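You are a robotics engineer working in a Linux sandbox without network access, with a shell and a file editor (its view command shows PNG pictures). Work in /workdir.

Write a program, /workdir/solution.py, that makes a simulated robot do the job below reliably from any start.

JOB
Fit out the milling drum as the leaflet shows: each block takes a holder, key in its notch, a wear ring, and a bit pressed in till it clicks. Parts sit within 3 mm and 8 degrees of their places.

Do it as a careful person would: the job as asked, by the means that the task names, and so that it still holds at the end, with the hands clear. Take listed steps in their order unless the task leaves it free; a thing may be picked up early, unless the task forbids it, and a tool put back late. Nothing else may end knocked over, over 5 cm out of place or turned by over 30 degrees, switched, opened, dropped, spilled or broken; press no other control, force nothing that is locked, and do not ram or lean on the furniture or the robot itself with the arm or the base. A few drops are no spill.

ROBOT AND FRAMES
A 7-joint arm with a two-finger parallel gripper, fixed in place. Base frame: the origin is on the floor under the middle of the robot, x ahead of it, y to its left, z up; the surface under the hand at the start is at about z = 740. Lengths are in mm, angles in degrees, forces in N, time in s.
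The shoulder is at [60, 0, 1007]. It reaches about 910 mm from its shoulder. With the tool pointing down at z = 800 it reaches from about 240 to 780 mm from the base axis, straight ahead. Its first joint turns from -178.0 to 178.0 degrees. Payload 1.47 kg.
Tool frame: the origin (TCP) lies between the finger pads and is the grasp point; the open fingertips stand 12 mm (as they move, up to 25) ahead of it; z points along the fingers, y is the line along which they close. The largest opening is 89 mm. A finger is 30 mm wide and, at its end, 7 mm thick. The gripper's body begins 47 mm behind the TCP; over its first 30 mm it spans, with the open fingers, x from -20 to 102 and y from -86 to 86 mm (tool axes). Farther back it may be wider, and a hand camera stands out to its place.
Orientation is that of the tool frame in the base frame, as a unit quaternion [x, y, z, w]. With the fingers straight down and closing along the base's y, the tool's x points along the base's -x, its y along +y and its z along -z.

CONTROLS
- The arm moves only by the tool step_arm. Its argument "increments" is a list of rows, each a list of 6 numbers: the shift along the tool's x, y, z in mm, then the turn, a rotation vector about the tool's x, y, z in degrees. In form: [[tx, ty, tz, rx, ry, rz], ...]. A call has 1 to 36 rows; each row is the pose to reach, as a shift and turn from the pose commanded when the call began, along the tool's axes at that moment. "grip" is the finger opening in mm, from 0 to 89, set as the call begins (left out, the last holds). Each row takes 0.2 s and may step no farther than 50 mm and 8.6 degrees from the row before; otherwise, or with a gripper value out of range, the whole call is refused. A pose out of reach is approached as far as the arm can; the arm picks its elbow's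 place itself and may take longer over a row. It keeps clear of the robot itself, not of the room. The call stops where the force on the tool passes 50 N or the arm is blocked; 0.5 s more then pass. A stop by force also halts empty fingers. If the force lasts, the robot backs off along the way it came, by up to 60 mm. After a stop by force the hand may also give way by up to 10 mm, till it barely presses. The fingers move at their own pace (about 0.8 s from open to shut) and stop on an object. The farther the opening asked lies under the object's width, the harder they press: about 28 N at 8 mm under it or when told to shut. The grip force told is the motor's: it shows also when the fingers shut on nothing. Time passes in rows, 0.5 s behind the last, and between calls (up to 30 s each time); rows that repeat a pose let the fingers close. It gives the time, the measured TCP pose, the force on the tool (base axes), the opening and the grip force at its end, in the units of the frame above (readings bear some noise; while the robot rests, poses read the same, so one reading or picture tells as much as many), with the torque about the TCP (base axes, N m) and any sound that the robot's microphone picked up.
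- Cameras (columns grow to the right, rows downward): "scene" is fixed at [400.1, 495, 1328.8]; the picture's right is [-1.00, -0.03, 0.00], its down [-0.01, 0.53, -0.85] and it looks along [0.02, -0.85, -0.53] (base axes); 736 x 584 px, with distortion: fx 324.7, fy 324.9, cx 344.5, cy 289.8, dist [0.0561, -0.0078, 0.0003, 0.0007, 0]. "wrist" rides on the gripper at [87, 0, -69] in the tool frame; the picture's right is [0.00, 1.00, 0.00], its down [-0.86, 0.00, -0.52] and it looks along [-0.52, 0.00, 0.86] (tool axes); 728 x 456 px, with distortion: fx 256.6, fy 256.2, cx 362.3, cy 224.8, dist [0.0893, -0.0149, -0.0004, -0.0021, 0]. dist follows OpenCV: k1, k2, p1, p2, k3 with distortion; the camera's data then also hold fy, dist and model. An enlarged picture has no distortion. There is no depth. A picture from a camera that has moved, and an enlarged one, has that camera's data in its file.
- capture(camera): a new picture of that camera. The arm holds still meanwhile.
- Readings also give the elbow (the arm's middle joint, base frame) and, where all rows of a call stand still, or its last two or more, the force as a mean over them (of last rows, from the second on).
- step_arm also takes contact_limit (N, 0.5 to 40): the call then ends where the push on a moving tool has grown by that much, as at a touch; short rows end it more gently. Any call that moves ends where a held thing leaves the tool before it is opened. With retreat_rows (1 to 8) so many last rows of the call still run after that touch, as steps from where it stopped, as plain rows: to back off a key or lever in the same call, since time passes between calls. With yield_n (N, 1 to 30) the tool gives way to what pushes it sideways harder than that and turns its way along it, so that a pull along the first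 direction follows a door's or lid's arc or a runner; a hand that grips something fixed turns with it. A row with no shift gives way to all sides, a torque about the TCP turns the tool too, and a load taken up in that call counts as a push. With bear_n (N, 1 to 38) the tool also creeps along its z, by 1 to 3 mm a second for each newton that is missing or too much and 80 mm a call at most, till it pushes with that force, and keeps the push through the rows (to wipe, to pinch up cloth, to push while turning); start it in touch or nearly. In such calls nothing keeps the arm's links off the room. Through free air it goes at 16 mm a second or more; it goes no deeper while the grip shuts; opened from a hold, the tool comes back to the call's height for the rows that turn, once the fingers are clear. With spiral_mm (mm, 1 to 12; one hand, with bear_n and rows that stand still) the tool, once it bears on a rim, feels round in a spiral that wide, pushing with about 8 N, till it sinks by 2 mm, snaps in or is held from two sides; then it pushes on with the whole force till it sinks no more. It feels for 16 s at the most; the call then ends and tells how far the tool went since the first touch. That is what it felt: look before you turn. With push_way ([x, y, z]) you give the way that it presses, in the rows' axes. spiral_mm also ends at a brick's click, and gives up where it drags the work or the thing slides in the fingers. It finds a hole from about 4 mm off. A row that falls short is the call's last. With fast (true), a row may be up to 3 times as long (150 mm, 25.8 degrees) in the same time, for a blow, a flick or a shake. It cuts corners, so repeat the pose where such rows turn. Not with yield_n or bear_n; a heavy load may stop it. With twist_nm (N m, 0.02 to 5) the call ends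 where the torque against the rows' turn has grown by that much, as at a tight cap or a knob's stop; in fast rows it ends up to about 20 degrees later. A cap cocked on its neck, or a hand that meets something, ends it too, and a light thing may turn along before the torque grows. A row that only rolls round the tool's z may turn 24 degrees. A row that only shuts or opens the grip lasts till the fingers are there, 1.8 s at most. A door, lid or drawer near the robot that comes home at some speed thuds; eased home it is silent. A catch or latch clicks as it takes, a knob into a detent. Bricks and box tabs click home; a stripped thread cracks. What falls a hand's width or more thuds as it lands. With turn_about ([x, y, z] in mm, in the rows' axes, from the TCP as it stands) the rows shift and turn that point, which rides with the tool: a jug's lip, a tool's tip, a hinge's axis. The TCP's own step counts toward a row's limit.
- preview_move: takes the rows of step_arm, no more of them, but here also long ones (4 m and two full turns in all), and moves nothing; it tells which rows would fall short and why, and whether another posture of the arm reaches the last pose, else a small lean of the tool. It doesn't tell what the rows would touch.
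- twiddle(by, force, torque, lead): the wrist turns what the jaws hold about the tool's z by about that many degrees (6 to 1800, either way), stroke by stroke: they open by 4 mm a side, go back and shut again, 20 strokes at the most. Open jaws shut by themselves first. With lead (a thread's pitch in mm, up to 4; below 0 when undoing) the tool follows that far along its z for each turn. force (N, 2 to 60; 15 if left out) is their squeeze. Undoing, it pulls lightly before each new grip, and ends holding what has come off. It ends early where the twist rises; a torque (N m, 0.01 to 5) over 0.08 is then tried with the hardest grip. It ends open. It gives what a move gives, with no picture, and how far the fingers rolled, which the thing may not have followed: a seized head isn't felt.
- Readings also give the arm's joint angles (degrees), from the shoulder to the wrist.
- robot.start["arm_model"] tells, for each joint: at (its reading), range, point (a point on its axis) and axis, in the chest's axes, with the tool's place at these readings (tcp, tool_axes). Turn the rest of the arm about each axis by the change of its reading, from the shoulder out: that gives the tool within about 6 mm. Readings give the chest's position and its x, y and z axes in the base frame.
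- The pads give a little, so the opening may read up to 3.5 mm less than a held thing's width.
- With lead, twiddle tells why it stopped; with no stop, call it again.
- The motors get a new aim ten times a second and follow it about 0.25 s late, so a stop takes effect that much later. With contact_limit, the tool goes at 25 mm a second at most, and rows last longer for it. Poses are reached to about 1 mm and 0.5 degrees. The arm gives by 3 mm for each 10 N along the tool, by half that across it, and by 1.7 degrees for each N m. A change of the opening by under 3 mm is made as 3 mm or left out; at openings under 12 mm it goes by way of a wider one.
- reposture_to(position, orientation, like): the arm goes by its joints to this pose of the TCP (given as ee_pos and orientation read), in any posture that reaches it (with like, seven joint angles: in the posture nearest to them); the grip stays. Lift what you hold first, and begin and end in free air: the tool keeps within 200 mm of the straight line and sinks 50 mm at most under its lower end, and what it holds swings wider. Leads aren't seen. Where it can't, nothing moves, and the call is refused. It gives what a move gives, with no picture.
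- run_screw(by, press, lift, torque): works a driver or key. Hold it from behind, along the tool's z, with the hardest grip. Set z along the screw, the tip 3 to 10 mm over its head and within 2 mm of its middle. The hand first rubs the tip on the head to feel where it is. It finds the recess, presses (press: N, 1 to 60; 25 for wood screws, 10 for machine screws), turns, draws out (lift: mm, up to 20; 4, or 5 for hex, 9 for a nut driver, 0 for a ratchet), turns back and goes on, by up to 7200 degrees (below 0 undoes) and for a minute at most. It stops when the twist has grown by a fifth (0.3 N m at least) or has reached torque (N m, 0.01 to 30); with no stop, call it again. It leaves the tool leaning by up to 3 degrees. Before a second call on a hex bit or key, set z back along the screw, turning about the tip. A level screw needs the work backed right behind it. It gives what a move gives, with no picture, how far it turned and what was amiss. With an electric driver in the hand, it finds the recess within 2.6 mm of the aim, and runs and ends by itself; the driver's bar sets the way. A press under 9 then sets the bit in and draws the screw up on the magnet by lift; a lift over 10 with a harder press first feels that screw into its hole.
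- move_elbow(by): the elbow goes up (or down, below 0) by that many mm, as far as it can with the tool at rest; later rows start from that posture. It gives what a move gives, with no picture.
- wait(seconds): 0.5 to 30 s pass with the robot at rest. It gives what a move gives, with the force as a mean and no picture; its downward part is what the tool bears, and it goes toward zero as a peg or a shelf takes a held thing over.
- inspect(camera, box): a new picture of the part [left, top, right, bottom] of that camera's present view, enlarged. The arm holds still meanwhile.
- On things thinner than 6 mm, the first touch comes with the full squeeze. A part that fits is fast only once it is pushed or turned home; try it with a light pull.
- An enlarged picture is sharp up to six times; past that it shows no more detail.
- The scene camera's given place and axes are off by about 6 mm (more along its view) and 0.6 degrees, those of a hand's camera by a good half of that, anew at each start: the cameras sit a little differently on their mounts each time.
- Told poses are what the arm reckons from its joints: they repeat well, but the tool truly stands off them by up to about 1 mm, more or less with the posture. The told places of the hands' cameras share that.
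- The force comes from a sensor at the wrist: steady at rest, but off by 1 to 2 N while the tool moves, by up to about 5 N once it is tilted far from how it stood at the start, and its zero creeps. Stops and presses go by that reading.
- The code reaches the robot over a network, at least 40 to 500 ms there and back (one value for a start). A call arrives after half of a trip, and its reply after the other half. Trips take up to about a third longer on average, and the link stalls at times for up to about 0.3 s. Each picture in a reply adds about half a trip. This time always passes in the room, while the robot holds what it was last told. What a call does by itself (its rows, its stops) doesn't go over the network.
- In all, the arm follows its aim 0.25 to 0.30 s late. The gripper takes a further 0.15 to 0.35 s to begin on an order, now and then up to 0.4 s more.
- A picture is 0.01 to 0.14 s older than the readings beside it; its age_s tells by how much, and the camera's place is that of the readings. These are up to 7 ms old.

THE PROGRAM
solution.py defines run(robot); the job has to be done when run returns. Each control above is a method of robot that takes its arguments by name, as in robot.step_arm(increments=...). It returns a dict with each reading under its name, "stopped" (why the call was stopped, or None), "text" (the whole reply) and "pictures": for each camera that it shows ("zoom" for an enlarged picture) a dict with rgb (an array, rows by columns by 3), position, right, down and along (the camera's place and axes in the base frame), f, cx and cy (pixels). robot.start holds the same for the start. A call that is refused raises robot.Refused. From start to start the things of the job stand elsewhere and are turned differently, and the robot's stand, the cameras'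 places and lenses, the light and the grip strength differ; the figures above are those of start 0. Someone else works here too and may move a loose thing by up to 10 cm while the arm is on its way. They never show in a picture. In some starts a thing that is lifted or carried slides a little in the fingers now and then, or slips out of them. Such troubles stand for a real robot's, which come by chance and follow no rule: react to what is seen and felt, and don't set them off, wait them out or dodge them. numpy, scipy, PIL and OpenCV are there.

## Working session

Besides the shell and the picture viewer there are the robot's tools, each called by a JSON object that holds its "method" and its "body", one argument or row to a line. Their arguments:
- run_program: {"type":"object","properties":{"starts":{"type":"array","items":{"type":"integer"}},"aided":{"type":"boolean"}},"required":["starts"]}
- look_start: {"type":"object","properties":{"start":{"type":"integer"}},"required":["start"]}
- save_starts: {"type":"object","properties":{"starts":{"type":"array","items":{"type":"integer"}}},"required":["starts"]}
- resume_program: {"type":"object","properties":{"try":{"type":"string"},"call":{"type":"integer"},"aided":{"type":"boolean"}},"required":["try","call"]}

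Start 0 reads:
t: 0.0
ee_pos: [258.6, -358.7, 1081.3]
orientation: [0.0, 1.0, 0.0, 0.0]
force: [0.0, 0.0, 0.0]
torque: [0.0, 0.0, 0.0]
gripper_width: 88.8
grip_force: 0.1
joint angles: [-61.2, -13.3, 0.2, 112.2, 0.0, 81.1, 118.9]
elbow: [52.0, 14.0, 1304.0]
chest position: [-0.1, 0.0, 1007.0]
chest axes: [[1.0, 0.0, 0.0], [0.0, 1.0, 0.0], [0.0, 0.0, 1.0]]
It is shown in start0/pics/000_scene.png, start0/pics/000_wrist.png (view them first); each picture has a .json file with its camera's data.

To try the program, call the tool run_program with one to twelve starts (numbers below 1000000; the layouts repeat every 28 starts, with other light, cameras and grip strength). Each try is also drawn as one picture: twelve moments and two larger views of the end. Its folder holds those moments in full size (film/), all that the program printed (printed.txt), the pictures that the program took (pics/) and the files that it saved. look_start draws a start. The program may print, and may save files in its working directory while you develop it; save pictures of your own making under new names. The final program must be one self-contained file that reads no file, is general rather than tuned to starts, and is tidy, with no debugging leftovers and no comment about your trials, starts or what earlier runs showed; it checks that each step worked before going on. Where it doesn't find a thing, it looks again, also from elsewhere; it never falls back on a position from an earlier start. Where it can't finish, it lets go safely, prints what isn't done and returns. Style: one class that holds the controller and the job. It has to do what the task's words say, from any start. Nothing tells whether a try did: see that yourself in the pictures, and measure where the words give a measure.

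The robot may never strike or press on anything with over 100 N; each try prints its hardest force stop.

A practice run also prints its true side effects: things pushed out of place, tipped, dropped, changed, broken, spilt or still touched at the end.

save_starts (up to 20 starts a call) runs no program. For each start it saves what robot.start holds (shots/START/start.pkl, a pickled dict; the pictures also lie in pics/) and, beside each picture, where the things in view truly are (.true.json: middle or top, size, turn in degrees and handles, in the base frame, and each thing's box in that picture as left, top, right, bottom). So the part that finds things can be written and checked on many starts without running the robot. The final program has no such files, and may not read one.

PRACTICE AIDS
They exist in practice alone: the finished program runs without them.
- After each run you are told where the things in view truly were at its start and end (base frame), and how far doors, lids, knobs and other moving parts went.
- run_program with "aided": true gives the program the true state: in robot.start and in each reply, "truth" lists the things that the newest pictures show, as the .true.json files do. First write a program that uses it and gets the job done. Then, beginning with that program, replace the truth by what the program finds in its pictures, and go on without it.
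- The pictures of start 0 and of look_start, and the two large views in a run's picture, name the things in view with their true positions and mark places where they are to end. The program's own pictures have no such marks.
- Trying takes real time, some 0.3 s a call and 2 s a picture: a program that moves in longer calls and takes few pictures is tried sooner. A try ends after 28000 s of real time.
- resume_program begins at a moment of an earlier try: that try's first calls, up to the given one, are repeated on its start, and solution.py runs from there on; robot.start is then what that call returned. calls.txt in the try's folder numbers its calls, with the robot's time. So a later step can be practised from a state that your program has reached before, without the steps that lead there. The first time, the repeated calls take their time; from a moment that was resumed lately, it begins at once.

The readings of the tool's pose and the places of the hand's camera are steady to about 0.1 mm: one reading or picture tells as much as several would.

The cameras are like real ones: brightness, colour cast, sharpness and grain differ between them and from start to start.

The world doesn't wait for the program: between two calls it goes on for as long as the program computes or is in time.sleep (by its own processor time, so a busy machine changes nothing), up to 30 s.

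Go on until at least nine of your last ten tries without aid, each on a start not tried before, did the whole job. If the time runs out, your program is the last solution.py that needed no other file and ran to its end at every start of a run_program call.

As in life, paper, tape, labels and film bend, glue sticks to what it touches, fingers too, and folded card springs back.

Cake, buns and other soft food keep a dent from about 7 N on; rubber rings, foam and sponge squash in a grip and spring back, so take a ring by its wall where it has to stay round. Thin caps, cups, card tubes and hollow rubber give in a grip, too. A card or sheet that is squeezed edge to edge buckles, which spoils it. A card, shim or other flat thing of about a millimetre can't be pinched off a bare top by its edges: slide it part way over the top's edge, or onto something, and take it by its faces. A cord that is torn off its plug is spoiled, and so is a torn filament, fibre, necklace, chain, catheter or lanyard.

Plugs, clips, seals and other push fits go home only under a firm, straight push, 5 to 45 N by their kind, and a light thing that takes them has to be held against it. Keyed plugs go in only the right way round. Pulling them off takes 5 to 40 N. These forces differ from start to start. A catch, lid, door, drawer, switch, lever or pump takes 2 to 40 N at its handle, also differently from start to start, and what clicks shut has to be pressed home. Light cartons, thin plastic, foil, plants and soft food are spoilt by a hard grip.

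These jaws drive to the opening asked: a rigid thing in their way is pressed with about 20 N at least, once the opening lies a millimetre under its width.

```bash
cd /workdir; ls -laR . | head -50; cat start0/pics/*.json; nproc; free -g; python3 -c "import cv2, scipy, numpy; print(cv2.__version__, scipy.__version__, numpy.__version__)"; pip list 2>/dev/null
```

```text
.:
total 16
drwxr-xr-x  4 agent agent 4096 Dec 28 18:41 .
drwxr-xr-x 22 root  root  4096 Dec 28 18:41 ..
drwxr-xr-x  2 agent agent 4096 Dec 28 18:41 pics
drwxr-xr-x  3 agent agent 4096 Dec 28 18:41 start0

./pics:
total 8
drwxr-xr-x 2 agent agent 4096 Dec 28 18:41 .
drwxr-xr-x 4 agent agent 4096 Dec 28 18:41 ..

./start0:
total 12
drwxr-xr-x 3 agent agent 4096 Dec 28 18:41 .
drwxr-xr-x 4 agent agent 4096 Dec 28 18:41 ..
drwxr-xr-x 2 agent agent 4096 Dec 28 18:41 pics

./start0/pics:
total 1112
drwxr-xr-x 2 agent agent   4096 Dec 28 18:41 .
drwxr-xr-x 3 agent agent   4096 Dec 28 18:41 ..
-rw-r--r-- 1 agent agent    275 Jan  1  1970 000_scene.json
-rw-r--r-- 1 agent agent 594874 Jan  1  1970 000_scene.png
-rw-r--r-- 1 agent agent    272 Jan  1  1970 000_wrist.json
-rw-r--r-- 1 agent agent 520468 Jan  1  1970 000_wrist.png
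{"position": [400.1, 495.0, 1328.8], "right": [-0.9996, -0.0266, 0.0], "down": [-0.0141, 0.5281, -0.8491], "along": [0.0226, -0.8488, -0.5283], "f": 324.7, "cx": 344.5, "cy": 289.8, "fy": 324.9, "dist": [0.0561, -0.0078, 0.0003, 0.0007, 0], "model": "radial", "age_s": 0.123}{"position": [172.2, -358.7, 1150.8], "right": [-0.0009, 1.0, -0.0012], "down": [0.856, 0.0014, 0.517], "along": [0.517, -0.0005, -0.856], "f": 256.6, "cx": 362.3, "cy": 224.8, "fy": 256.2, "dist": [0.0893, -0.0149, -0.0004, -0.0021, 0], "model": "radial", "age_s": 0.028}2
               total        used        free      shared  buff/cache   available
Mem:               3           0           3           0           0           3
Swap:              0           0           0
4.12.0 1.16.1 2.3.5
```

View /workdir/start0/pics/000_scene.png

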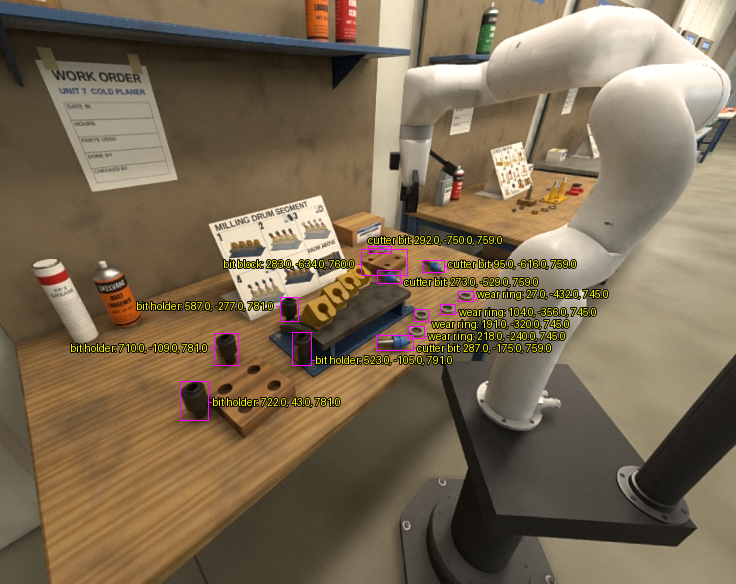

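View /workdir/start0/pics/000_wrist.png

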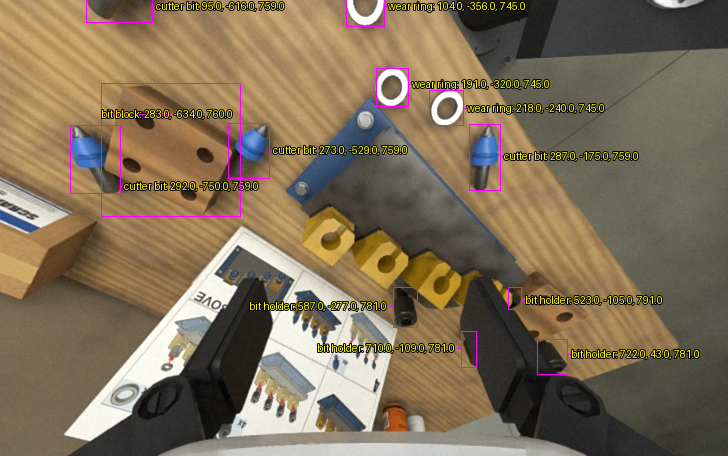

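{"method": "save_starts", "body": {
  "starts": [0,1,2,3,4,5,6,7,8,9,10,11,12,13]
}}

```text
shots/0: start.pkl, pics/000_scene.true.json, pics/000_wrist.true.json
shots/1: start.pkl, pics/000_scene.true.json, pics/000_wrist.true.json
shots/2: start.pkl, pics/000_scene.true.json, pics/000_wrist.true.json
shots/3: start.pkl, pics/000_scene.true.json, pics/000_wrist.true.json
shots/4: start.pkl, pics/000_scene.true.json, pics/000_wrist.true.json
shots/5: start.pkl, pics/000_scene.true.json, pics/000_wrist.true.json
shots/6: start.pkl, pics/000_scene.true.json, pics/000_wrist.true.json
shots/7: start.pkl, pics/000_scene.true.json, pics/000_wrist.true.json
shots/8: start.pkl, pics/000_scene.true.json, pics/000_wrist.true.json
shots/9: start.pkl, pics/000_scene.true.json, pics/000_wrist.true.json
shots/10: start.pkl, pics/000_scene.true.json, pics/000_wrist.true.json
shots/11: start.pkl, pics/000_scene.true.json, pics/000_wrist.true.json
shots/12: start.pkl, pics/000_scene.true.json, pics/000_wrist.true.json
shots/13: start.pkl, pics/000_scene.true.json, pics/000_wrist.true.json
```

{"method": "look_start", "body": {
  "start": 1
}}

```text
t: 0.0
ee_pos: [388.7, 45.6, 1098.1]
orientation: [0.0, 1.0, 0.0, 0.0]
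force: [0.0, 0.0, 0.0]
torque: [0.0, 0.0, 0.0]
gripper_width: 88.8
grip_force: 0.0
joint angles: [76.9, -46.4, -42.9, 119.6, -29.8, 97.0, -139.7]
elbow: [52.9, -189.0, 1237.1]
chest position: [-0.1, -0.2, 1007.0]
chest axes: [[1.0, 0.0002, 0.0], [-0.0002, 1.0, 0.0], [0.0, 0.0, 1.0]]
pictures: runs/002_start1/pics/000_scene.png, runs/002_start1/pics/000_wrist.png
```

```bash
cd /workdir; cat shots/0/pics/000_scene.true.json; echo; cat shots/0/pics/000_wrist.true.json; echo; python3 -c "
import pickle
d=pickle.load(open('shots/0/start.pkl','rb'))
for k,v in d.items():
    if k!='pictures': print(k, v)
    else:
        for c,p in v.items():
            print(c,{a:(b if a!='rgb' else b.shape) for a,b in p.items()})
"
```

```text
{"time_s": 0.0, "things": [{"name": "bit holder", "centre": [722.0, 43.0, 781.0], "size": [44.0, 49.0, 83.0], "yaw": 58.0, "tilt": 0, "foot_top_z": [740.0, 823.0], "box": [180, 381, 208, 420]}, {"name": "wear ring", "centre": [191.0, -320.0, 745.0], "size": [44.0, 44.0, 10.0], "yaw": -93.0, "tilt": 0, "foot_top_z": [740.0, 750.0], "box": [414, 309, 428, 321]}, {"name": "bit holder", "centre": [710.0, -109.0, 781.0], "size": [44.0, 49.0, 83.0], "yaw": 135.0, "tilt": 0, "foot_top_z": [740.0, 823.0], "box": [214, 333, 238, 365]}, {"name": "wear ring", "centre": [218.0, -240.0, 745.0], "size": [44.0, 44.0, 10.0], "yaw": 156.0, "tilt": 0, "foot_top_z": [740.0, 750.0], "box": [408, 326, 424, 338]}, {"name": "bit holder", "centre": [587.0, -277.0, 781.0], "size": [44.0, 49.0, 83.0], "yaw": 86.0, "tilt": 0, "foot_top_z": [740.0, 823.0], "box": [280, 297, 298, 321]}, {"name": "wear ring", "centre": [104.0, -356.0, 745.0], "size": [44.0, 44.0, 10.0], "yaw": 86.0, "tilt": 0, "foot_top_z": [740.0, 750.0], "box": [440, 304, 455, 314]}, {"name": "bit holder", "centre":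 [523.0, -105.0, 791.0], "size": [44.0, 49.0, 83.0], "yaw": 154.0, "tilt": 0, "foot_top_z": [750.0, 833.0], "box": [292, 332, 311, 365]}, {"name": "wear ring", "centre": [27.0, -432.0, 745.0], "size": [44.0, 44.0, 10.0], "yaw": 142.0, "tilt": 0, "foot_top_z": [740.0, 750.0], "box": [458, 291, 473, 301]}, {"name": "cutter bit", "centre": [287.0, -175.0, 759.0], "size": [38.0, 38.0, 97.0], "yaw": -174.0, "tilt": 90, "foot_top_z": [740.0, 778.0], "box": [376, 335, 413, 350]}, {"name": "cutter bit", "centre": [273.0, -529.0, 759.0], "size": [38.0, 38.0, 97.0], "yaw": 49.0, "tilt": 90, "foot_top_z": [736.0, 781.0], "box": [377, 270, 400, 283]}, {"name": "cutter bit", "centre": [95.0, -616.0, 759.0], "size": [38.0, 38.0, 97.0], "yaw": 126.0, "tilt": 90, "foot_top_z": [740.0, 778.0], "box": [422, 260, 444, 272]}, {"name": "cutter bit", "centre": [292.0, -750.0, 759.0], "size": [38.0, 38.0, 97.0], "yaw": 178.0, "tilt": 90, "foot_top_z": [740.0, 778.0], "box": [368, 246, 391, 253]}, {"name": "bit block", "centre": [283.0, -634.0, 760.0], "size": [130.0, 130.0, 40.0], "yaw": -126.0, "tilt": 0, "foot_top_z": [740.0, 780.0], "box": [361, 249, 407, 275]}]}
{"time_s": 0.0, "things": [{"name": "bit holder", "centre": [722.0, 43.0, 781.0], "size": [44.0, 49.0, 83.0], "yaw": 58.0, "tilt": 0, "foot_top_z": [740.0, 823.0], "box": [537, 339, 567, 374]}, {"name": "wear ring", "centre": [191.0, -320.0, 745.0], "size": [44.0, 44.0, 10.0], "yaw": -93.0, "tilt": 0, "foot_top_z": [740.0, 750.0], "box": [376, 68, 408, 106]}, {"name": "bit holder", "centre": [710.0, -109.0, 781.0], "size": [44.0, 49.0, 83.0], "yaw": 135.0, "tilt": 0, "foot_top_z": [740.0, 823.0], "box": [461, 331, 476, 367]}, {"name": "wear ring", "centre": [218.0, -240.0, 745.0], "size": [44.0, 44.0, 10.0], "yaw": 156.0, "tilt": 0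, "foot_top_z": [740.0, 750.0], "box": [429, 90, 463, 125]}, {"name": "bit holder", "centre": [587.0, -277.0, 781.0], "size": [44.0, 49.0, 83.0], "yaw": 86.0, "tilt": 0, "foot_top_z": [740.0, 823.0], "box": [393, 287, 417, 327]}, {"name": "wear ring", "centre": [104.0, -356.0, 745.0], "size": [44.0, 44.0, 10.0], "yaw": 86.0, "tilt": 0, "foot_top_z": [740.0, 750.0], "box": [346, -8, 384, 26]}, {"name": "bit holder", "centre": [523.0, -105.0, 791.0], "size": [44.0, 49.0, 83.0], "yaw": 154.0, "tilt": 0, "foot_top_z": [750.0, 833.0], "box": [508, 287, 521, 309]}, {"name": "wear ring", "centre": [27.0, -432.0, 745.0], "size": [44.0, 44.0, 10.0], "yaw": 142.0, "tilt": 0, "foot_top_z": [740.0, 750.0]}, {"name": "cutter bit", "centre": [287.0, -175.0, 759.0], "size": [38.0, 38.0, 97.0], "yaw": -174.0, "tilt": 90, "foot_top_z": [740.0, 778.0], "box": [469, 124, 500, 190]}, {"name": "cutter bit", "centre": [273.0, -529.0, 759.0], "size": [38.0, 38.0, 97.0], "yaw": 49.0, "tilt": 90, "foot_top_z": [736.0, 781.0], "box": [228, 123, 269, 178]}, {"name": "cutter bit", "centre": [95.0, -616.0, 759.0], "size": [38.0, 38.0, 97.0], "yaw": 126.0, "tilt": 90, "foot_top_z": [740.0, 778.0], "box": [86, -20, 152, 22]}, {"name": "cutter bit", "centre": [292.0, -750.0, 759.0], "size": [38.0, 38.0, 97.0], "yaw": 178.0, "tilt": 90, "foot_top_z": [740.0, 778.0], "box": [70, 125, 120, 193]}, {"name": "bit block", "centre": [283.0, -634.0, 760.0], "size": [130.0, 130.0, 40.0], "yaw": -126.0, "tilt": 0, "foot_top_z": [740.0, 780.0], "box": [101, 83, 240, 216]}]}
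stopped None
text t: 0.0
ee_pos: [258.6, -358.7, 1081.3]
orientation: [0.0, 1.0, 0.0, 0.0]
force: [0.0, 0.0, 0.0]
torque: [0.0, 0.0, 0.0]
gripper_width: 88.8
grip_force: 0.1
joint angles: [-61.2, -13.3, 0.2, 112.2, 0.0, 81.1, 118.9]
elbow: [52.0, 14.0, 1304.0]
chest position: [-0.1, 0.0, 1007.0]
chest axes: [[1.0, 0.0, 0.0], [0.0, 1.0, 0.0], [0.0, 0.0, 1.0]]
t 0.0
ee_pos [258.6, -358.7, 1081.3]
orientation [0.0, 1.0, 0.0, 0.0]
force [0.0, 0.0, 0.0]
torque [0.0, 0.0, 0.0]
gripper_width 88.8
grip_force 0.1
joint angles [-61.2, -13.3, 0.2, 112.2, 0.0, 81.1, 118.9]
elbow [52.0, 14.0, 1304.0]
chest position [-0.1, 0.0, 1007.0]
chest axes [[1.0, 0.0, 0.0], [0.0, 1.0, 0.0], [0.0, 0.0, 1.0]]
scene {'position': array([ 400.1,  495. , 1328.8]), 'right': array([-0.9996, -0.0266,  0.    ]), 'down': array([-0.0141,  0.5281, -0.8491]), 'along': array([ 0.0226, -0.8488, -0.5283]), 'f': 324.7, 'cx': 344.5, 'cy': 289.8, 'fy': 324.9, 'dist': array([ 0.0561, -0.0078,  0.0003,  0.0007,  0.    ]), 'model': 'radial', 'age_s': 0.123, 'rgb': (584, 736, 3)}
wrist {'position': array([ 172.2, -358.7, 1150.8]), 'right': array([-9.0e-04,  1.0e+00, -1.2e-03]), 'down': array([0.856 , 0.0014, 0.517 ]), 'along': array([ 5.17e-01, -5.00e-04, -8.56e-01]), 'f': 256.6, 'cx': 362.3, 'cy': 224.8, 'fy': 256.2, 'dist': array([ 0.0893, -0.0149, -0.0004, -0.0021,  0.    ]), 'model': 'radial', 'age_s': 0.028, 'rgb': (456, 728, 3)}
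arm_model {'at': [-61.19, -13.3, 0.16, 112.17, 0.02, 81.1, 118.94], 'range': [[-175.0, 175.0], [-116.0, 118.0], [-175.0, 175.0], [-3.0, 181.0], [-175.0, 175.0], [-95.0, 178.0], [-175.0, 175.0]], 'point': [[60.0, 0.0, 0.0], [60.0, 0.0, 0.0], [27.5, 59.1, 285.1], [52.3, 14.4, 297.2], [221.9, -292.2, 321.0], [221.9, -292.2, 321.0], [258.7, -358.7, 224.0]], 'axis': [[0.0, 0.0, 1.0], [0.8762, 0.4819, 0.0], [-0.1109, 0.2016, 0.9732], [0.8749, 0.4842, -0.0006], [0.4784, -0.8645, -0.1542], [0.875, 0.4842, -0.0004], [-0.0001, -0.0006, -1.0]], 'slides': [False, False, False, False, False, False, False], 'tcp': [258.7, -358.8, 74.2], 'tool_axes': [[-1.0, -0.0003, 0.0001], [-0.0003, 1.0, -0.0006], [-0.0001, -0.0006, -1.0]]}
```

View /workdir/runs/002_start1/pics/000_scene.png

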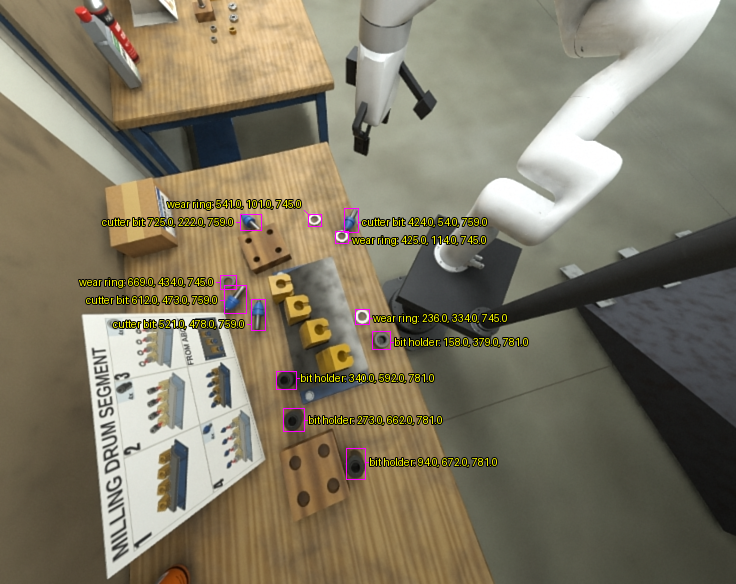

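View /workdir/runs/002_start1/pics/000_wrist.png

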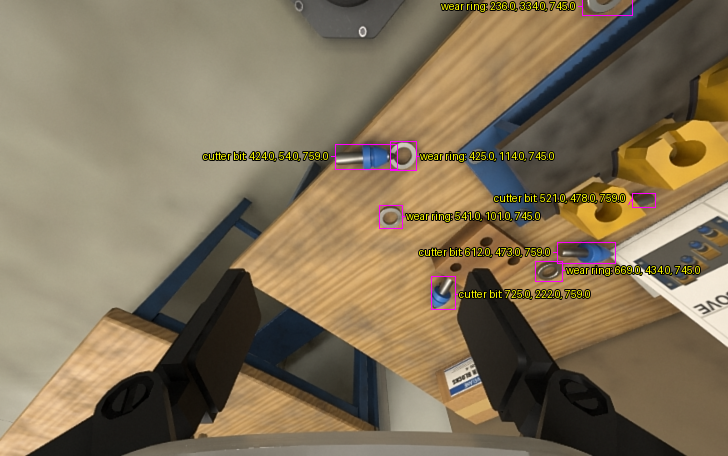

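{"method": "save_starts", "body": {
  "starts": [14,15,16,17,18,19,20,21,22,23,24,25,26,27]
}}

```text
shots/14: start.pkl, pics/000_scene.true.json, pics/000_wrist.true.json
shots/15: start.pkl, pics/000_scene.true.json, pics/000_wrist.true.json
shots/16: start.pkl, pics/000_scene.true.json, pics/000_wrist.true.json
shots/17: start.pkl, pics/000_scene.true.json, pics/000_wrist.true.json
shots/18: start.pkl, pics/000_scene.true.json, pics/000_wrist.true.json
shots/19: start.pkl, pics/000_scene.true.json, pics/000_wrist.true.json
shots/20: start.pkl, pics/000_scene.true.json, pics/000_wrist.true.json
shots/21: start.pkl, pics/000_scene.true.json, pics/000_wrist.true.json
shots/22: start.pkl, pics/000_scene.true.json, pics/000_wrist.true.json
shots/23: start.pkl, pics/000_scene.true.json, pics/000_wrist.true.json
shots/24: start.pkl, pics/000_scene.true.json, pics/000_wrist.true.json
shots/25: start.pkl, pics/000_scene.true.json, pics/000_wrist.true.json
shots/26: start.pkl, pics/000_scene.true.json, pics/000_wrist.true.json
shots/27: start.pkl, pics/000_scene.true.json, pics/000_wrist.true.json
```

```bash
cd /workdir; mkdir -p dev view; cat > dev/mont.py <<'E'
import pickle, cv2, numpy as np, sys
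def mont(ims, n, path, s=1.0):
    h=max(i.shape[0] for i in ims); w=max(i.shape[1] for i in ims)
    rows=(len(ims)+n-1)//n
    M=np.zeros((rows*h,n*w,3),np.uint8)
    for k,i in enumerate(ims):
        M[(k//n)*h:(k//n)*h+i.shape[0],(k%n)*w:(k%n)*w+i.shape[1]]=i
    if s!=1: M=cv2.resize(M,None,fx=s,fy=s,interpolation=cv2.INTER_AREA)
    cv2.imwrite(path,M[...,::-1])
if __name__=='__main__':
    for g in range(0,12,6):
        ims=[]
        for s in range(g+2,g+8):
            d=pickle.load(open(f'shots/{s}/start.pkl','rb'))
            ims.append(d['pictures']['scene']['rgb'])
        mont(ims,3,f'view/scene{g}.png',0.9)
E
python3 dev/mont.py; python3 -c "
import pickle,json,numpy as np
for s in range(14):
    d=pickle.load(open(f'shots/{s}/start.pkl','rb'))
    p=d['pictures']['scene']; w=d['pictures']['wrist']
    print(s,d['ee_pos'],d['orientation'],d['joint angles'],d['arm_model']['point'][0],d['chest position'],p['position'],p['f'],p['rgb'].shape,w['f'],w['rgb'].shape, np.round(w['position']-d['ee_pos'],1))
"
```

```text
0 [258.6, -358.7, 1081.3] [0.0, 1.0, 0.0, 0.0] [-61.2, -13.3, 0.2, 112.2, 0.0, 81.1, 118.9] [60.0, 0.0, 0.0] [-0.1, 0.0, 1007.0] [ 400.1  495.  1328.8] 324.7 (584, 736, 3) 256.6 (456, 728, 3) [-86.4   0.   69.5]
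1 [388.7, 45.6, 1098.1] [0.0, 1.0, 0.0, 0.0] [76.9, -46.4, -42.9, 119.6, -29.8, 97.0, -139.7] [60.0, 0.0, 0.0] [-0.1, -0.2, 1007.0] [ 220.9  498.5 1486.3] 242.2 (584, 736, 3) 256.6 (456, 728, 3) [-86.7  -0.7  69.9]
2 [421.3, -312.5, 1055.6] [0.0, 1.0, 0.0, 0.0] [-39.3, -0.4, -1.5, 102.8, 0.0, 77.6, 139.2] [60.0, 0.0, 0.0] [0.1, -0.1, 1007.0] [ 222.1  496.6 1487.6] 381.5 (584, 736, 3) 256.6 (456, 728, 3) [-86.9   0.   69.6]
3 [372.4, 258.2, 1138.1] [0.0, 1.0, 0.0, 0.0] [41.6, -12.5, -1.7, 102.0, -0.4, 90.5, -140.0] [60.0, 0.0, 0.0] [-0.0, -0.2, 1007.1] [  53.8 -498.1 1487.9] 324.7 (584, 736, 3) 256.6 (456, 728, 3) [-86.8   0.2  69.6]
4 [390.9, -28.3, 1142.0] [0.0, 1.0, 0.0, 0.0] [71.0, -46.6, -42.8, 110.6, -30.7, 104.9, -150.2] [60.0, 0.0, 0.0] [-0.0, -0.3, 1006.9] [ 400.2  646.4 1487.3] 323.5 (584, 736, 3) 256.6 (456, 728, 3) [-86.9  -0.1  69.7]
5 [168.1, 406.7, 1084.7] [0.0, 1.0, 0.0, 0.0] [74.8, -11.2, 0.3, 109.5, 0.1, 81.7, -104.9] [60.0, 0.0, 0.0] [-0.1, -0.0, 1006.9] [ 398.6  647.2 1327. ] 277.4 (584, 736, 3) 256.6 (456, 728, 3) [-86.5  -0.1  69.6]
6 [146.8, 444.8, 1049.3] [-0.002, 1.0, 0.0, 0.001] [78.2, -5.2, 0.7, 109.2, 0.0, 76.0, -101.2] [60.0, 0.0, 0.0] [0.0, 0.1, 1007.0] [ 398.9  648.3 1486.4] 354.9 (584, 736, 3) 256.6 (456, 728, 3) [-87.   -0.8  69.6]
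7 [418.2, -196.9, 1057.7] [0.0, 1.0, 0.0, 0.0] [-43.6, -14.1, 13.1, 116.3, 3.2, 77.4, 148.4] [60.0, 0.0, 0.0] [0.1, 0.1, 1007.0] [ 397.8  647.1 1487.3] 288.9 (584, 736, 3) 256.6 (456, 728, 3) [-86.7   0.   69.7]
8 [385.5, 369.3, 1109.1] [0.0, 1.0, 0.0, 0.0] [47.5, 3.5, 1.1, 89.5, -0.1, 87.0, -131.3] [60.0, 0.0, 0.0] [-0.0, 0.0, 1007.0] [  53.1  500.  1486.9] 297.8 (584, 736, 3) 256.6 (456, 728, 3) [-86.4   0.   69.7]
9 [204.5, -394.0, 1152.3] [0.0, 1.0, 0.0, 0.0] [-69.5, -9.1, -0.3, 96.3, -0.1, 92.8, 110.2] [60.0, 0.0, 0.0] [0.1, 0.1, 1007.1] [ 219.5 -498.3 1326.3] 242.2 (584, 736, 3) 256.6 (456, 728, 3) [-86.5  -0.2  69.8]
10 [351.5, 89.6, 1100.7] [0.0, 1.0, 0.0, 0.0] [63.8, -40.9, -30.1, 124.0, -19.2, 92.7, -140.8] [60.0, 0.0, 0.0] [-0.2, -0.2, 1007.1] [ 220.7 -495.7 1328. ] 323.1 (584, 736, 3) 256.6 (456, 728, 3) [-86.9   0.2  69.7]
11 [425.4, -70.8, 1131.4] [0.0, 1.0, 0.0, 0.0] [-34.7, -20.4, 18.5, 109.1, 6.4, 90.4, 162.7] [60.0, 0.0, 0.0] [-0.2, 0.0, 1007.0] [ 398.1  497.4 1487.1] 290.2 (584, 736, 3) 256.6 (456, 728, 3) [-87.    0.4  69.7]
12 [453.9, 160.0, 1055.5] [0.0, 1.0, 0.0, 0.0] [96.6, -26.6, -60.8, 112.6, -23.3, 81.9, -137.8] [60.0, 0.0, 0.0] [0.1, -0.1, 1006.8] [ 401.6 -646.6 1487.5] 378.3 (584, 736, 3) 256.6 (456, 728, 3) [-86.8   0.3  69.8]
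13 [290.6, 413.0, 1140.0] [-0.001, 1.0, 0.0, -0.001] [60.2, 1.0, 0.6, 87.3, 0.1, 91.8, -119.3] [60.0, 0.0, 0.0] [0.2, 0.2, 1006.9] [  52.1  499.6 1326.5] 242.2 (584, 736, 3) 256.6 (456, 728, 3) [-86.5  -0.2  69.9]
```

View /workdir/view/scene0.png

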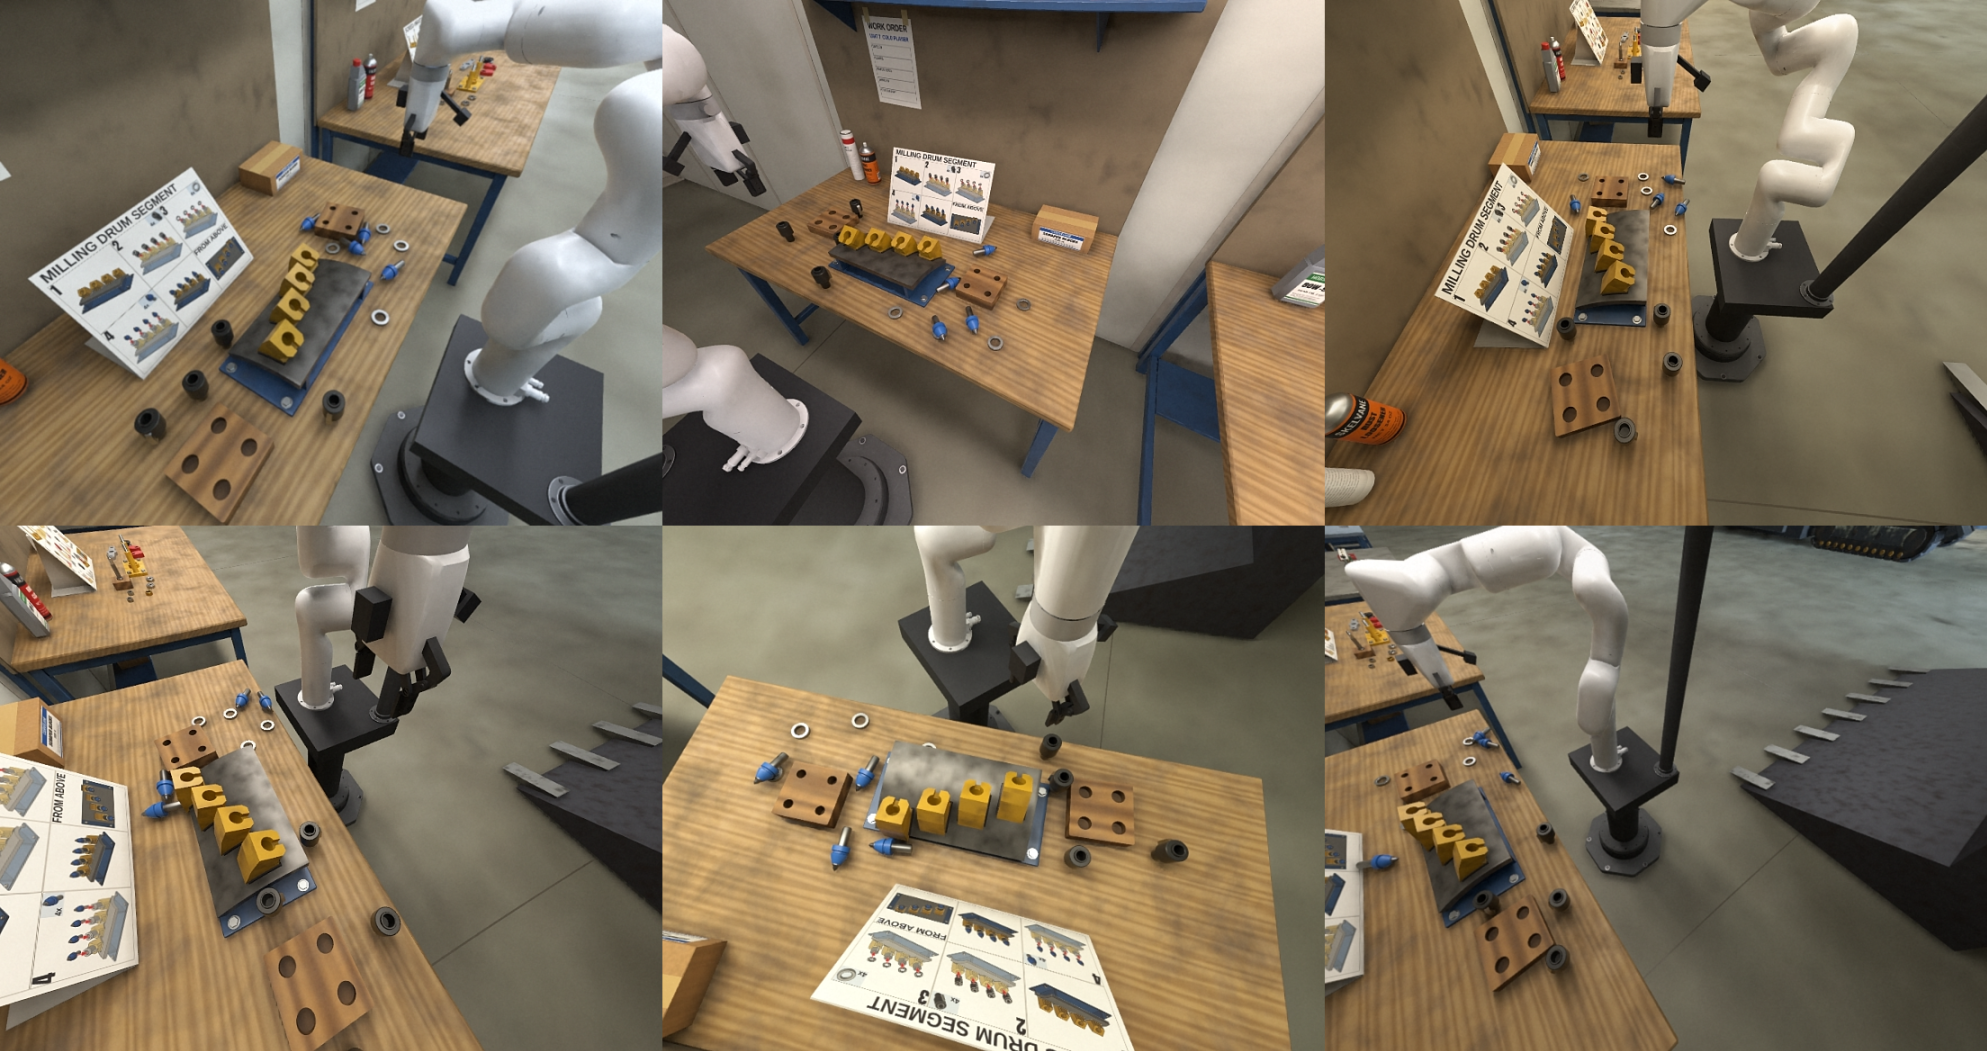

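```bash
cd /workdir; python3 -c "
import pickle,json,numpy as np
for s in range(28):
    T={}
    for c in ['scene','wrist']:
        for t in json.load(open(f'shots/{s}/pics/000_{c}.true.json'))['things']:
            T[(t['name'],tuple(t['centre']))]=t
    print(s, end=': ')
    for k in sorted(T):
        t=T[k]
        print(t['name'].replace('bit holder','H').replace('wear ring','R').replace('cutter bit','B'),*[int(x) for x in t['centre']],'t%d'%t['tilt'] if t['tilt'] not in (0,) and 'cutter' not in t['name'] or ('cutter' in t['name'] and t['tilt']!=90) else '',end='|')
    print()
    print('   sizes',{(t['name'],tuple(t['size'])) for t in T.values()})
"
```

```text
0: bit block 283 -634 760 |H 523 -105 791 |H 587 -277 781 |H 710 -109 781 |H 722 43 781 |B 95 -616 759 |B 273 -529 759 |B 287 -175 759 |B 292 -750 759 |R 27 -432 745 |R 104 -356 745 |R 191 -320 745 |R 218 -240 745 |
   sizes {('wear ring', (44.0, 44.0, 10.0)), ('cutter bit', (38.0, 38.0, 97.0)), ('bit block', (130.0, 130.0, 40.0)), ('bit holder', (44.0, 49.0, 83.0))}
1: H 94 672 781 |H 158 379 781 |H 273 662 781 |H 340 592 781 |B 424 54 759 |B 521 478 759 |B 612 473 759 |B 725 222 759 |R 236 334 745 |R 425 114 745 |R 541 101 745 |R 669 434 745 |
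   sizes {('wear ring', (44.0, 44.0, 10.0)), ('cutter bit', (38.0, 38.0, 97.0)), ('bit holder', (44.0, 49.0, 83.0))}
2: bit block 584 -271 760 |H 322 261 781 |H 585 365 781 |H 599 464 781 |H 619 245 781 |B 364 -161 759 |B 494 -263 759 |B 498 -193 759 |B 668 -222 759 |R 332 -10 745 |R 380 -282 745 |R 458 -327 745 |R 554 -166 745 |
   sizes {('wear ring', (44.0, 44.0, 10.0)), ('cutter bit', (38.0, 38.0, 97.0)), ('bit block', (130.0, 130.0, 40.0)), ('bit holder', (44.0, 49.0, 83.0))}
3: H 423 239 781 |H 534 548 781 |H 576 298 791 |H 775 419 781 |B 436 -195 763 t79|B 505 -267 759 |B 598 -134 759 |B 806 -170 759 |R 432 -38 745 |R 434 -198 745 |R 476 -356 745 |R 640 -382 745 |
   sizes {('wear ring', (44.0, 44.0, 10.0)), ('cutter bit', (38.0, 38.0, 97.0)), ('bit holder', (44.0, 49.0, 83.0))}
4: H 326 416 781 |H 352 289 781 |H 425 558 781 |H 590 340 781 |B 274 -159 759 |B 301 -318 759 |B 361 -195 759 |B 664 -156 759 |R 316 -58 745 |R 403 -262 745 |R 420 -348 745 |R 662 -334 745 |
   sizes {('wear ring', (44.0, 44.0, 10.0)), ('cutter bit', (38.0, 38.0, 97.0)), ('bit holder', (44.0, 49.0, 83.0))}
5: H 260 668 781 |H 308 458 781 |H 405 797 781 |H 434 547 791 |B 229 -45 759 |B 291 -89 759 |B 581 154 759 |B 598 223 759 |R 260 52 745 |R 342 109 745 |R 349 -52 745 |R 449 -60 745 |
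   sizes {('wear ring', (44.0, 44.0, 10.0)), ('cutter bit', (38.0, 38.0, 97.0)), ('bit holder', (44.0, 49.0, 83.0))}
6: H -6 787 781 |H 53 458 781 |H 89 539 781 |H 166 697 781 |B 458 268 759 |B 492 455 759 |B 585 400 759 |B 642 138 763 t79|holder block 46 643 758 |R 301 289 745 |R 406 119 745 |R 547 66 745 |R 646 140 745 |
   sizes {('wear ring', (44.0, 44.0, 10.0)), ('cutter bit', (38.0, 38.0, 97.0)), ('holder block', (140.0, 140.0, 36.0)), ('bit holder', (44.0, 49.0, 83.0))}
7: bit block 640 -285 760 |H 388 186 781 |H 439 383 781 |H 494 492 781 |H 581 280 781 |B 397 -122 759 |B 400 -350 759 |B 406 -420 759 |B 792 -30 759 |R 456 -425 745 |R 487 -306 745 |R 713 -134 745 |R 754 -385 745 |
   sizes {('wear ring', (44.0, 44.0, 10.0)), ('cutter bit', (38.0, 38.0, 97.0)), ('bit block', (130.0, 130.0, 40.0)), ('bit holder', (44.0, 49.0, 83.0))}
8: H 336 166 781 |H 394 324 781 |H 403 488 781 |H 508 242 791 |B 427 -236 759 |B 594 -139 799 t0|B 609 -403 759 |B 681 24 759 |holder block 510 385 758 |R 405 -140 745 |R 417 40 745 |R 486 -334 745 |R 688 -32 745 |
   sizes {('wear ring', (44.0, 44.0, 10.0)), ('cutter bit', (38.0, 38.0, 97.0)), ('holder block', (140.0, 140.0, 36.0)), ('bit holder', (44.0, 49.0, 83.0))}
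9: H 500 -63 781 |H 657 51 781 |H 804 -190 781 |H 868 13 781 |B 164 -457 759 |B 277 -322 759 |B 318 -472 759 |B 371 -716 759 |R 130 -606 745 |R 243 -433 745 |R 380 -262 745 |R 494 -515 745 |
   sizes {('wear ring', (44.0, 44.0, 10.0)), ('cutter bit', (38.0, 38.0, 97.0)), ('bit holder', (44.0, 49.0, 83.0))}
10: H 391 148 781 |H 435 363 781 |H 528 567 781 |H 673 479 781 |B 369 -310 759 |B 376 -166 759 |B 423 54 759 |B 427 -42 759 |R 475 -210 745 |R 488 -296 745 |R 496 -141 745 |R 723 -51 745 |
   sizes {('wear ring', (44.0, 44.0, 10.0)), ('cutter bit', (38.0, 38.0, 97.0)), ('bit holder', (44.0, 49.0, 83.0))}
11: bit block 490 -235 760 |H 282 211 781 |H 285 467 781 |H 439 306 772 t65|H 570 260 781 |B 283 -312 759 |B 285 30 759 |B 331 -236 759 |B 502 -123 762 t74|R 260 -87 745 |R 456 -374 745 |R 579 -395 745 |R 614 -118 745 |
   sizes {('wear ring', (44.0, 44.0, 10.0)), ('cutter bit', (38.0, 38.0, 97.0)), ('bit block', (130.0, 130.0, 40.0)), ('bit holder', (44.0, 49.0, 83.0))}
12: H 286 -29 760 t90|H 335 389 781 |H 339 122 781 |H 491 508 765 t90|B 402 -381 768 t101|B 669 -369 759 |B 744 -133 759 |B 753 -50 759 |holder block 516 348 758 |R 296 22 745 |R 317 -201 745 |R 391 -266 745 |R 403 -373 745 |
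   sizes {('wear ring', (44.0, 44.0, 10.0)), ('cutter bit', (38.0, 38.0, 97.0)), ('holder block', (140.0, 140.0, 36.0)), ('bit holder', (44.0, 49.0, 83.0))}
13: H -3 569 781 |H 115 447 781 |H 158 370 781 |H 258 690 760 t90|B 489 160 759 t91|B 535 187 759 |B 736 296 759 |B 819 170 759 |leaflet 516 590 873 |R 267 304 745 |R 420 90 745 |R 649 35 745 |R 804 215 745 |
   sizes {('wear ring', (44.0, 44.0, 10.0)), ('cutter bit', (38.0, 38.0, 97.0)), ('leaflet', (420.0, 193.0, 265.0)), ('bit holder', (44.0, 49.0, 83.0))}
14: H 53 469 781 |H 115 596 781 |H 227 616 781 |H 362 577 781 |B 443 176 759 |B 537 432 759 |B 539 93 759 |B 582 353 759 |R 322 254 745 |R 365 159 745 |R 555 10 745 |R 721 150 745 |
   sizes {('wear ring', (44.0, 44.0, 10.0)), ('cutter bit', (38.0, 38.0, 97.0)), ('bit holder', (44.0, 49.0, 83.0))}
15: H 387 105 781 |H 467 201 761 t90|H 581 275 781 |H 612 201 781 |B 346 -465 759 |B 386 -217 759 |B 572 -531 759 |B 745 -77 759 |R 407 -23 745 |R 480 -349 745 |R 516 -583 745 |R 635 -493 745 |
   sizes {('wear ring', (44.0, 44.0, 10.0)), ('cutter bit', (38.0, 38.0, 97.0)), ('bit holder', (44.0, 49.0, 83.0))}
16: H 70 732 781 |H 155 395 781 |H 210 544 781 |H 275 628 781 |B 342 282 759 |B 590 20 759 |B 637 149 759 |B 770 346 759 |R 428 191 745 |R 557 139 745 |R 600 -17 745 |R 781 68 745 |
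   sizes {('wear ring', (44.0, 44.0, 10.0)), ('cutter bit', (38.0, 38.0, 97.0)), ('bit holder', (44.0, 49.0, 83.0))}
17: bit block 567 -326 760 |H 248 115 781 |H 287 273 781 |H 385 231 781 |H 534 399 781 |B 266 -319 759 |B 447 -318 759 |B 479 -249 769 |B 559 -208 759 |leaflet 751 6 873 |R 273 42 745 |R 316 -202 745 |R 423 -380 745 |R 460 -254 745 |
   sizes {('cutter bit', (38.0, 38.0, 97.0)), ('wear ring', (44.0, 44.0, 10.0)), ('bit block', (130.0, 130.0, 40.0)), ('leaflet', (420.0, 193.0, 265.0)), ('bit holder', (44.0, 49.0, 83.0))}
18: bit block 571 -239 760 |H 279 534 781 |H 394 348 791 |H 539 373 783 t171|H 592 417 781 |B 293 -83 759 |B 335 -146 763 t80|B 456 -175 759 |B 539 -106 759 |R 333 61 745 |R 340 -146 745 |R 354 -287 745 |R 482 -147 745 |
   sizes {('wear ring', (44.0, 44.0, 10.0)), ('cutter bit', (38.0, 38.0, 97.0)), ('bit block', (130.0, 130.0, 40.0)), ('bit holder', (44.0, 49.0, 83.0))}
19: H 95 401 760 t90|H 180 379 781 |H 241 658 781 |H 360 582 781 |B 424 102 759 |B 494 98 759 |B 627 -27 759 |B 816 360 768 t103|holder block 152 577 758 |R 389 132 745 |R 580 76 745 |R 815 352 745 |R 855 177 745 |
   sizes {('wear ring', (44.0, 44.0, 10.0)), ('cutter bit', (38.0, 38.0, 97.0)), ('holder block', (140.0, 140.0, 36.0)), ('bit holder', (44.0, 49.0, 83.0))}
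20: H 349 164 781 |H 476 244 791 |H 622 285 781 |H 628 207 781 |B 435 -173 760 t77|B 437 -354 759 |B 596 -315 788 t0|B 703 -231 789 t0|holder block 460 385 758 |R 323 -54 745 |R 381 -261 745 |R 395 -180 745 |R 490 -453 745 |
   sizes {('wear ring', (44.0, 44.0, 10.0)), ('cutter bit', (38.0, 38.0, 97.0)), ('holder block', (140.0, 140.0, 36.0)), ('bit holder', (44.0, 49.0, 83.0))}
21: bit block 541 -196 760 |H 283 224 781 |H 494 559 781 |H 597 425 781 |H 628 261 781 |B 298 -114 759 |B 310 -166 759 |B 359 22 759 t91|B 643 -239 759 |R 330 -275 745 |R 332 -73 745 |R 374 -178 745 |R 412 -366 745 |
   sizes {('wear ring', (44.0, 44.0, 10.0)), ('cutter bit', (38.0, 38.0, 97.0)), ('bit block', (130.0, 130.0, 40.0)), ('bit holder', (44.0, 49.0, 83.0))}
22: bit block 665 132 760 |H 124 496 781 |H 209 685 781 |H 227 279 781 |H 228 483 781 |B 490 -8 759 |B 533 144 759 t92|B 611 -85 759 |B 784 211 759 |R 350 184 745 |R 519 20 745 |R 629 378 745 |R 778 -24 745 |
   sizes {('wear ring', (44.0, 44.0, 10.0)), ('cutter bit', (38.0, 38.0, 97.0)), ('bit block', (130.0, 130.0, 40.0)), ('bit holder', (44.0, 49.0, 83.0))}
23: H 409 237 781 |H 422 118 781 |H 431 508 781 |H 474 317 781 |B 419 -230 759 |B 546 -149 759 |B 576 -276 759 |B 644 -293 759 |R 428 -87 745 |R 432 8 745 |R 486 -345 745 |R 771 -279 745 |
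   sizes {('wear ring', (44.0, 44.0, 10.0)), ('cutter bit', (38.0, 38.0, 97.0)), ('bit holder', (44.0, 49.0, 83.0))}
24: bit block 559 260 760 |H 71 429 781 |H 159 753 781 |H 168 629 781 |H 194 340 781 |B 467 163 764 t79|B 572 152 759 |B 626 373 759 |B 697 205 759 |R 290 237 745 |R 470 162 745 |R 510 12 745 |R 634 178 745 |
   sizes {('wear ring', (44.0, 44.0, 10.0)), ('cutter bit', (38.0, 38.0, 97.0)), ('bit block', (130.0, 130.0, 40.0)), ('bit holder', (44.0, 49.0, 83.0))}
25: H 373 464 781 |H 393 208 781 |H 534 321 781 |H 617 485 781 |B 344 -99 759 |B 463 -295 759 |B 645 -190 759 |B 725 -312 759 |R 359 -375 745 |R 385 -245 745 |R 476 -234 745 |R 523 -403 745 |
   sizes {('wear ring', (44.0, 44.0, 10.0)), ('cutter bit', (38.0, 38.0, 97.0)), ('bit holder', (44.0, 49.0, 83.0))}
26: H 81 554 781 |H 136 476 781 |H 145 638 781 |H 257 425 781 |B 572 -18 759 |B 654 414 759 |B 684 190 759 |B 738 -10 759 |holder block 230 562 758 |R 492 163 745 |R 636 174 745 |R 663 54 745 |R 836 20 745 |
   sizes {('wear ring', (44.0, 44.0, 10.0)), ('cutter bit', (38.0, 38.0, 97.0)), ('holder block', (140.0, 140.0, 36.0)), ('bit holder', (44.0, 49.0, 83.0))}
27: H 276 486 781 |H 294 347 781 |H 300 165 781 |H 411 372 766 t69|B 238 -296 759 |B 258 -127 759 |B 310 73 759 t86|B 372 -313 759 |holder block 419 486 758 |R 315 26 745 |R 366 -101 745 |R 614 -17 745 |R 636 -152 745 |
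   sizes {('wear ring', (44.0, 44.0, 10.0)), ('cutter bit', (38.0, 38.0, 97.0)), ('holder block', (140.0, 140.0, 36.0)), ('bit holder', (44.0, 49.0, 83.0))}
```

```bash
cd /workdir; cat > solution.py <<'E'
import numpy as np, os, sys, json
from scipy.spatial.transform import Rotation as Rot
def run(robot):
    print(os.getcwd(), os.listdir('.'), sys.path, sys.version)
    try:
        print(os.listdir('/workdir'))
    except Exception as e: print(e)
    print([a for a in dir(robot) if not a.startswith('_')])
    print(robot.start.get('truth'))
    r=robot.inspect(camera='scene', box=[245,160,375,275])
    print(r['text'], r['pictures'].keys())
    print({k:(v if k!='rgb' else v.shape) for k,v in r['pictures']['zoom'].items()})
    r=robot.inspect(camera='scene', box=[180,235,340,345])
    r=robot.step_arm(increments=[[0,0,10,0,0,0]])
    print(r.keys(), r['text'], r['pictures'].keys())
    r=robot.preview_move(increments=[[-400,0,300,0,0,0],[-600,0,300,0,0,0]])
    print(r)
    r=robot.capture(camera='wrist')
    print(r['text'], r['pictures'].keys())
E
```

```text
(no output)
```

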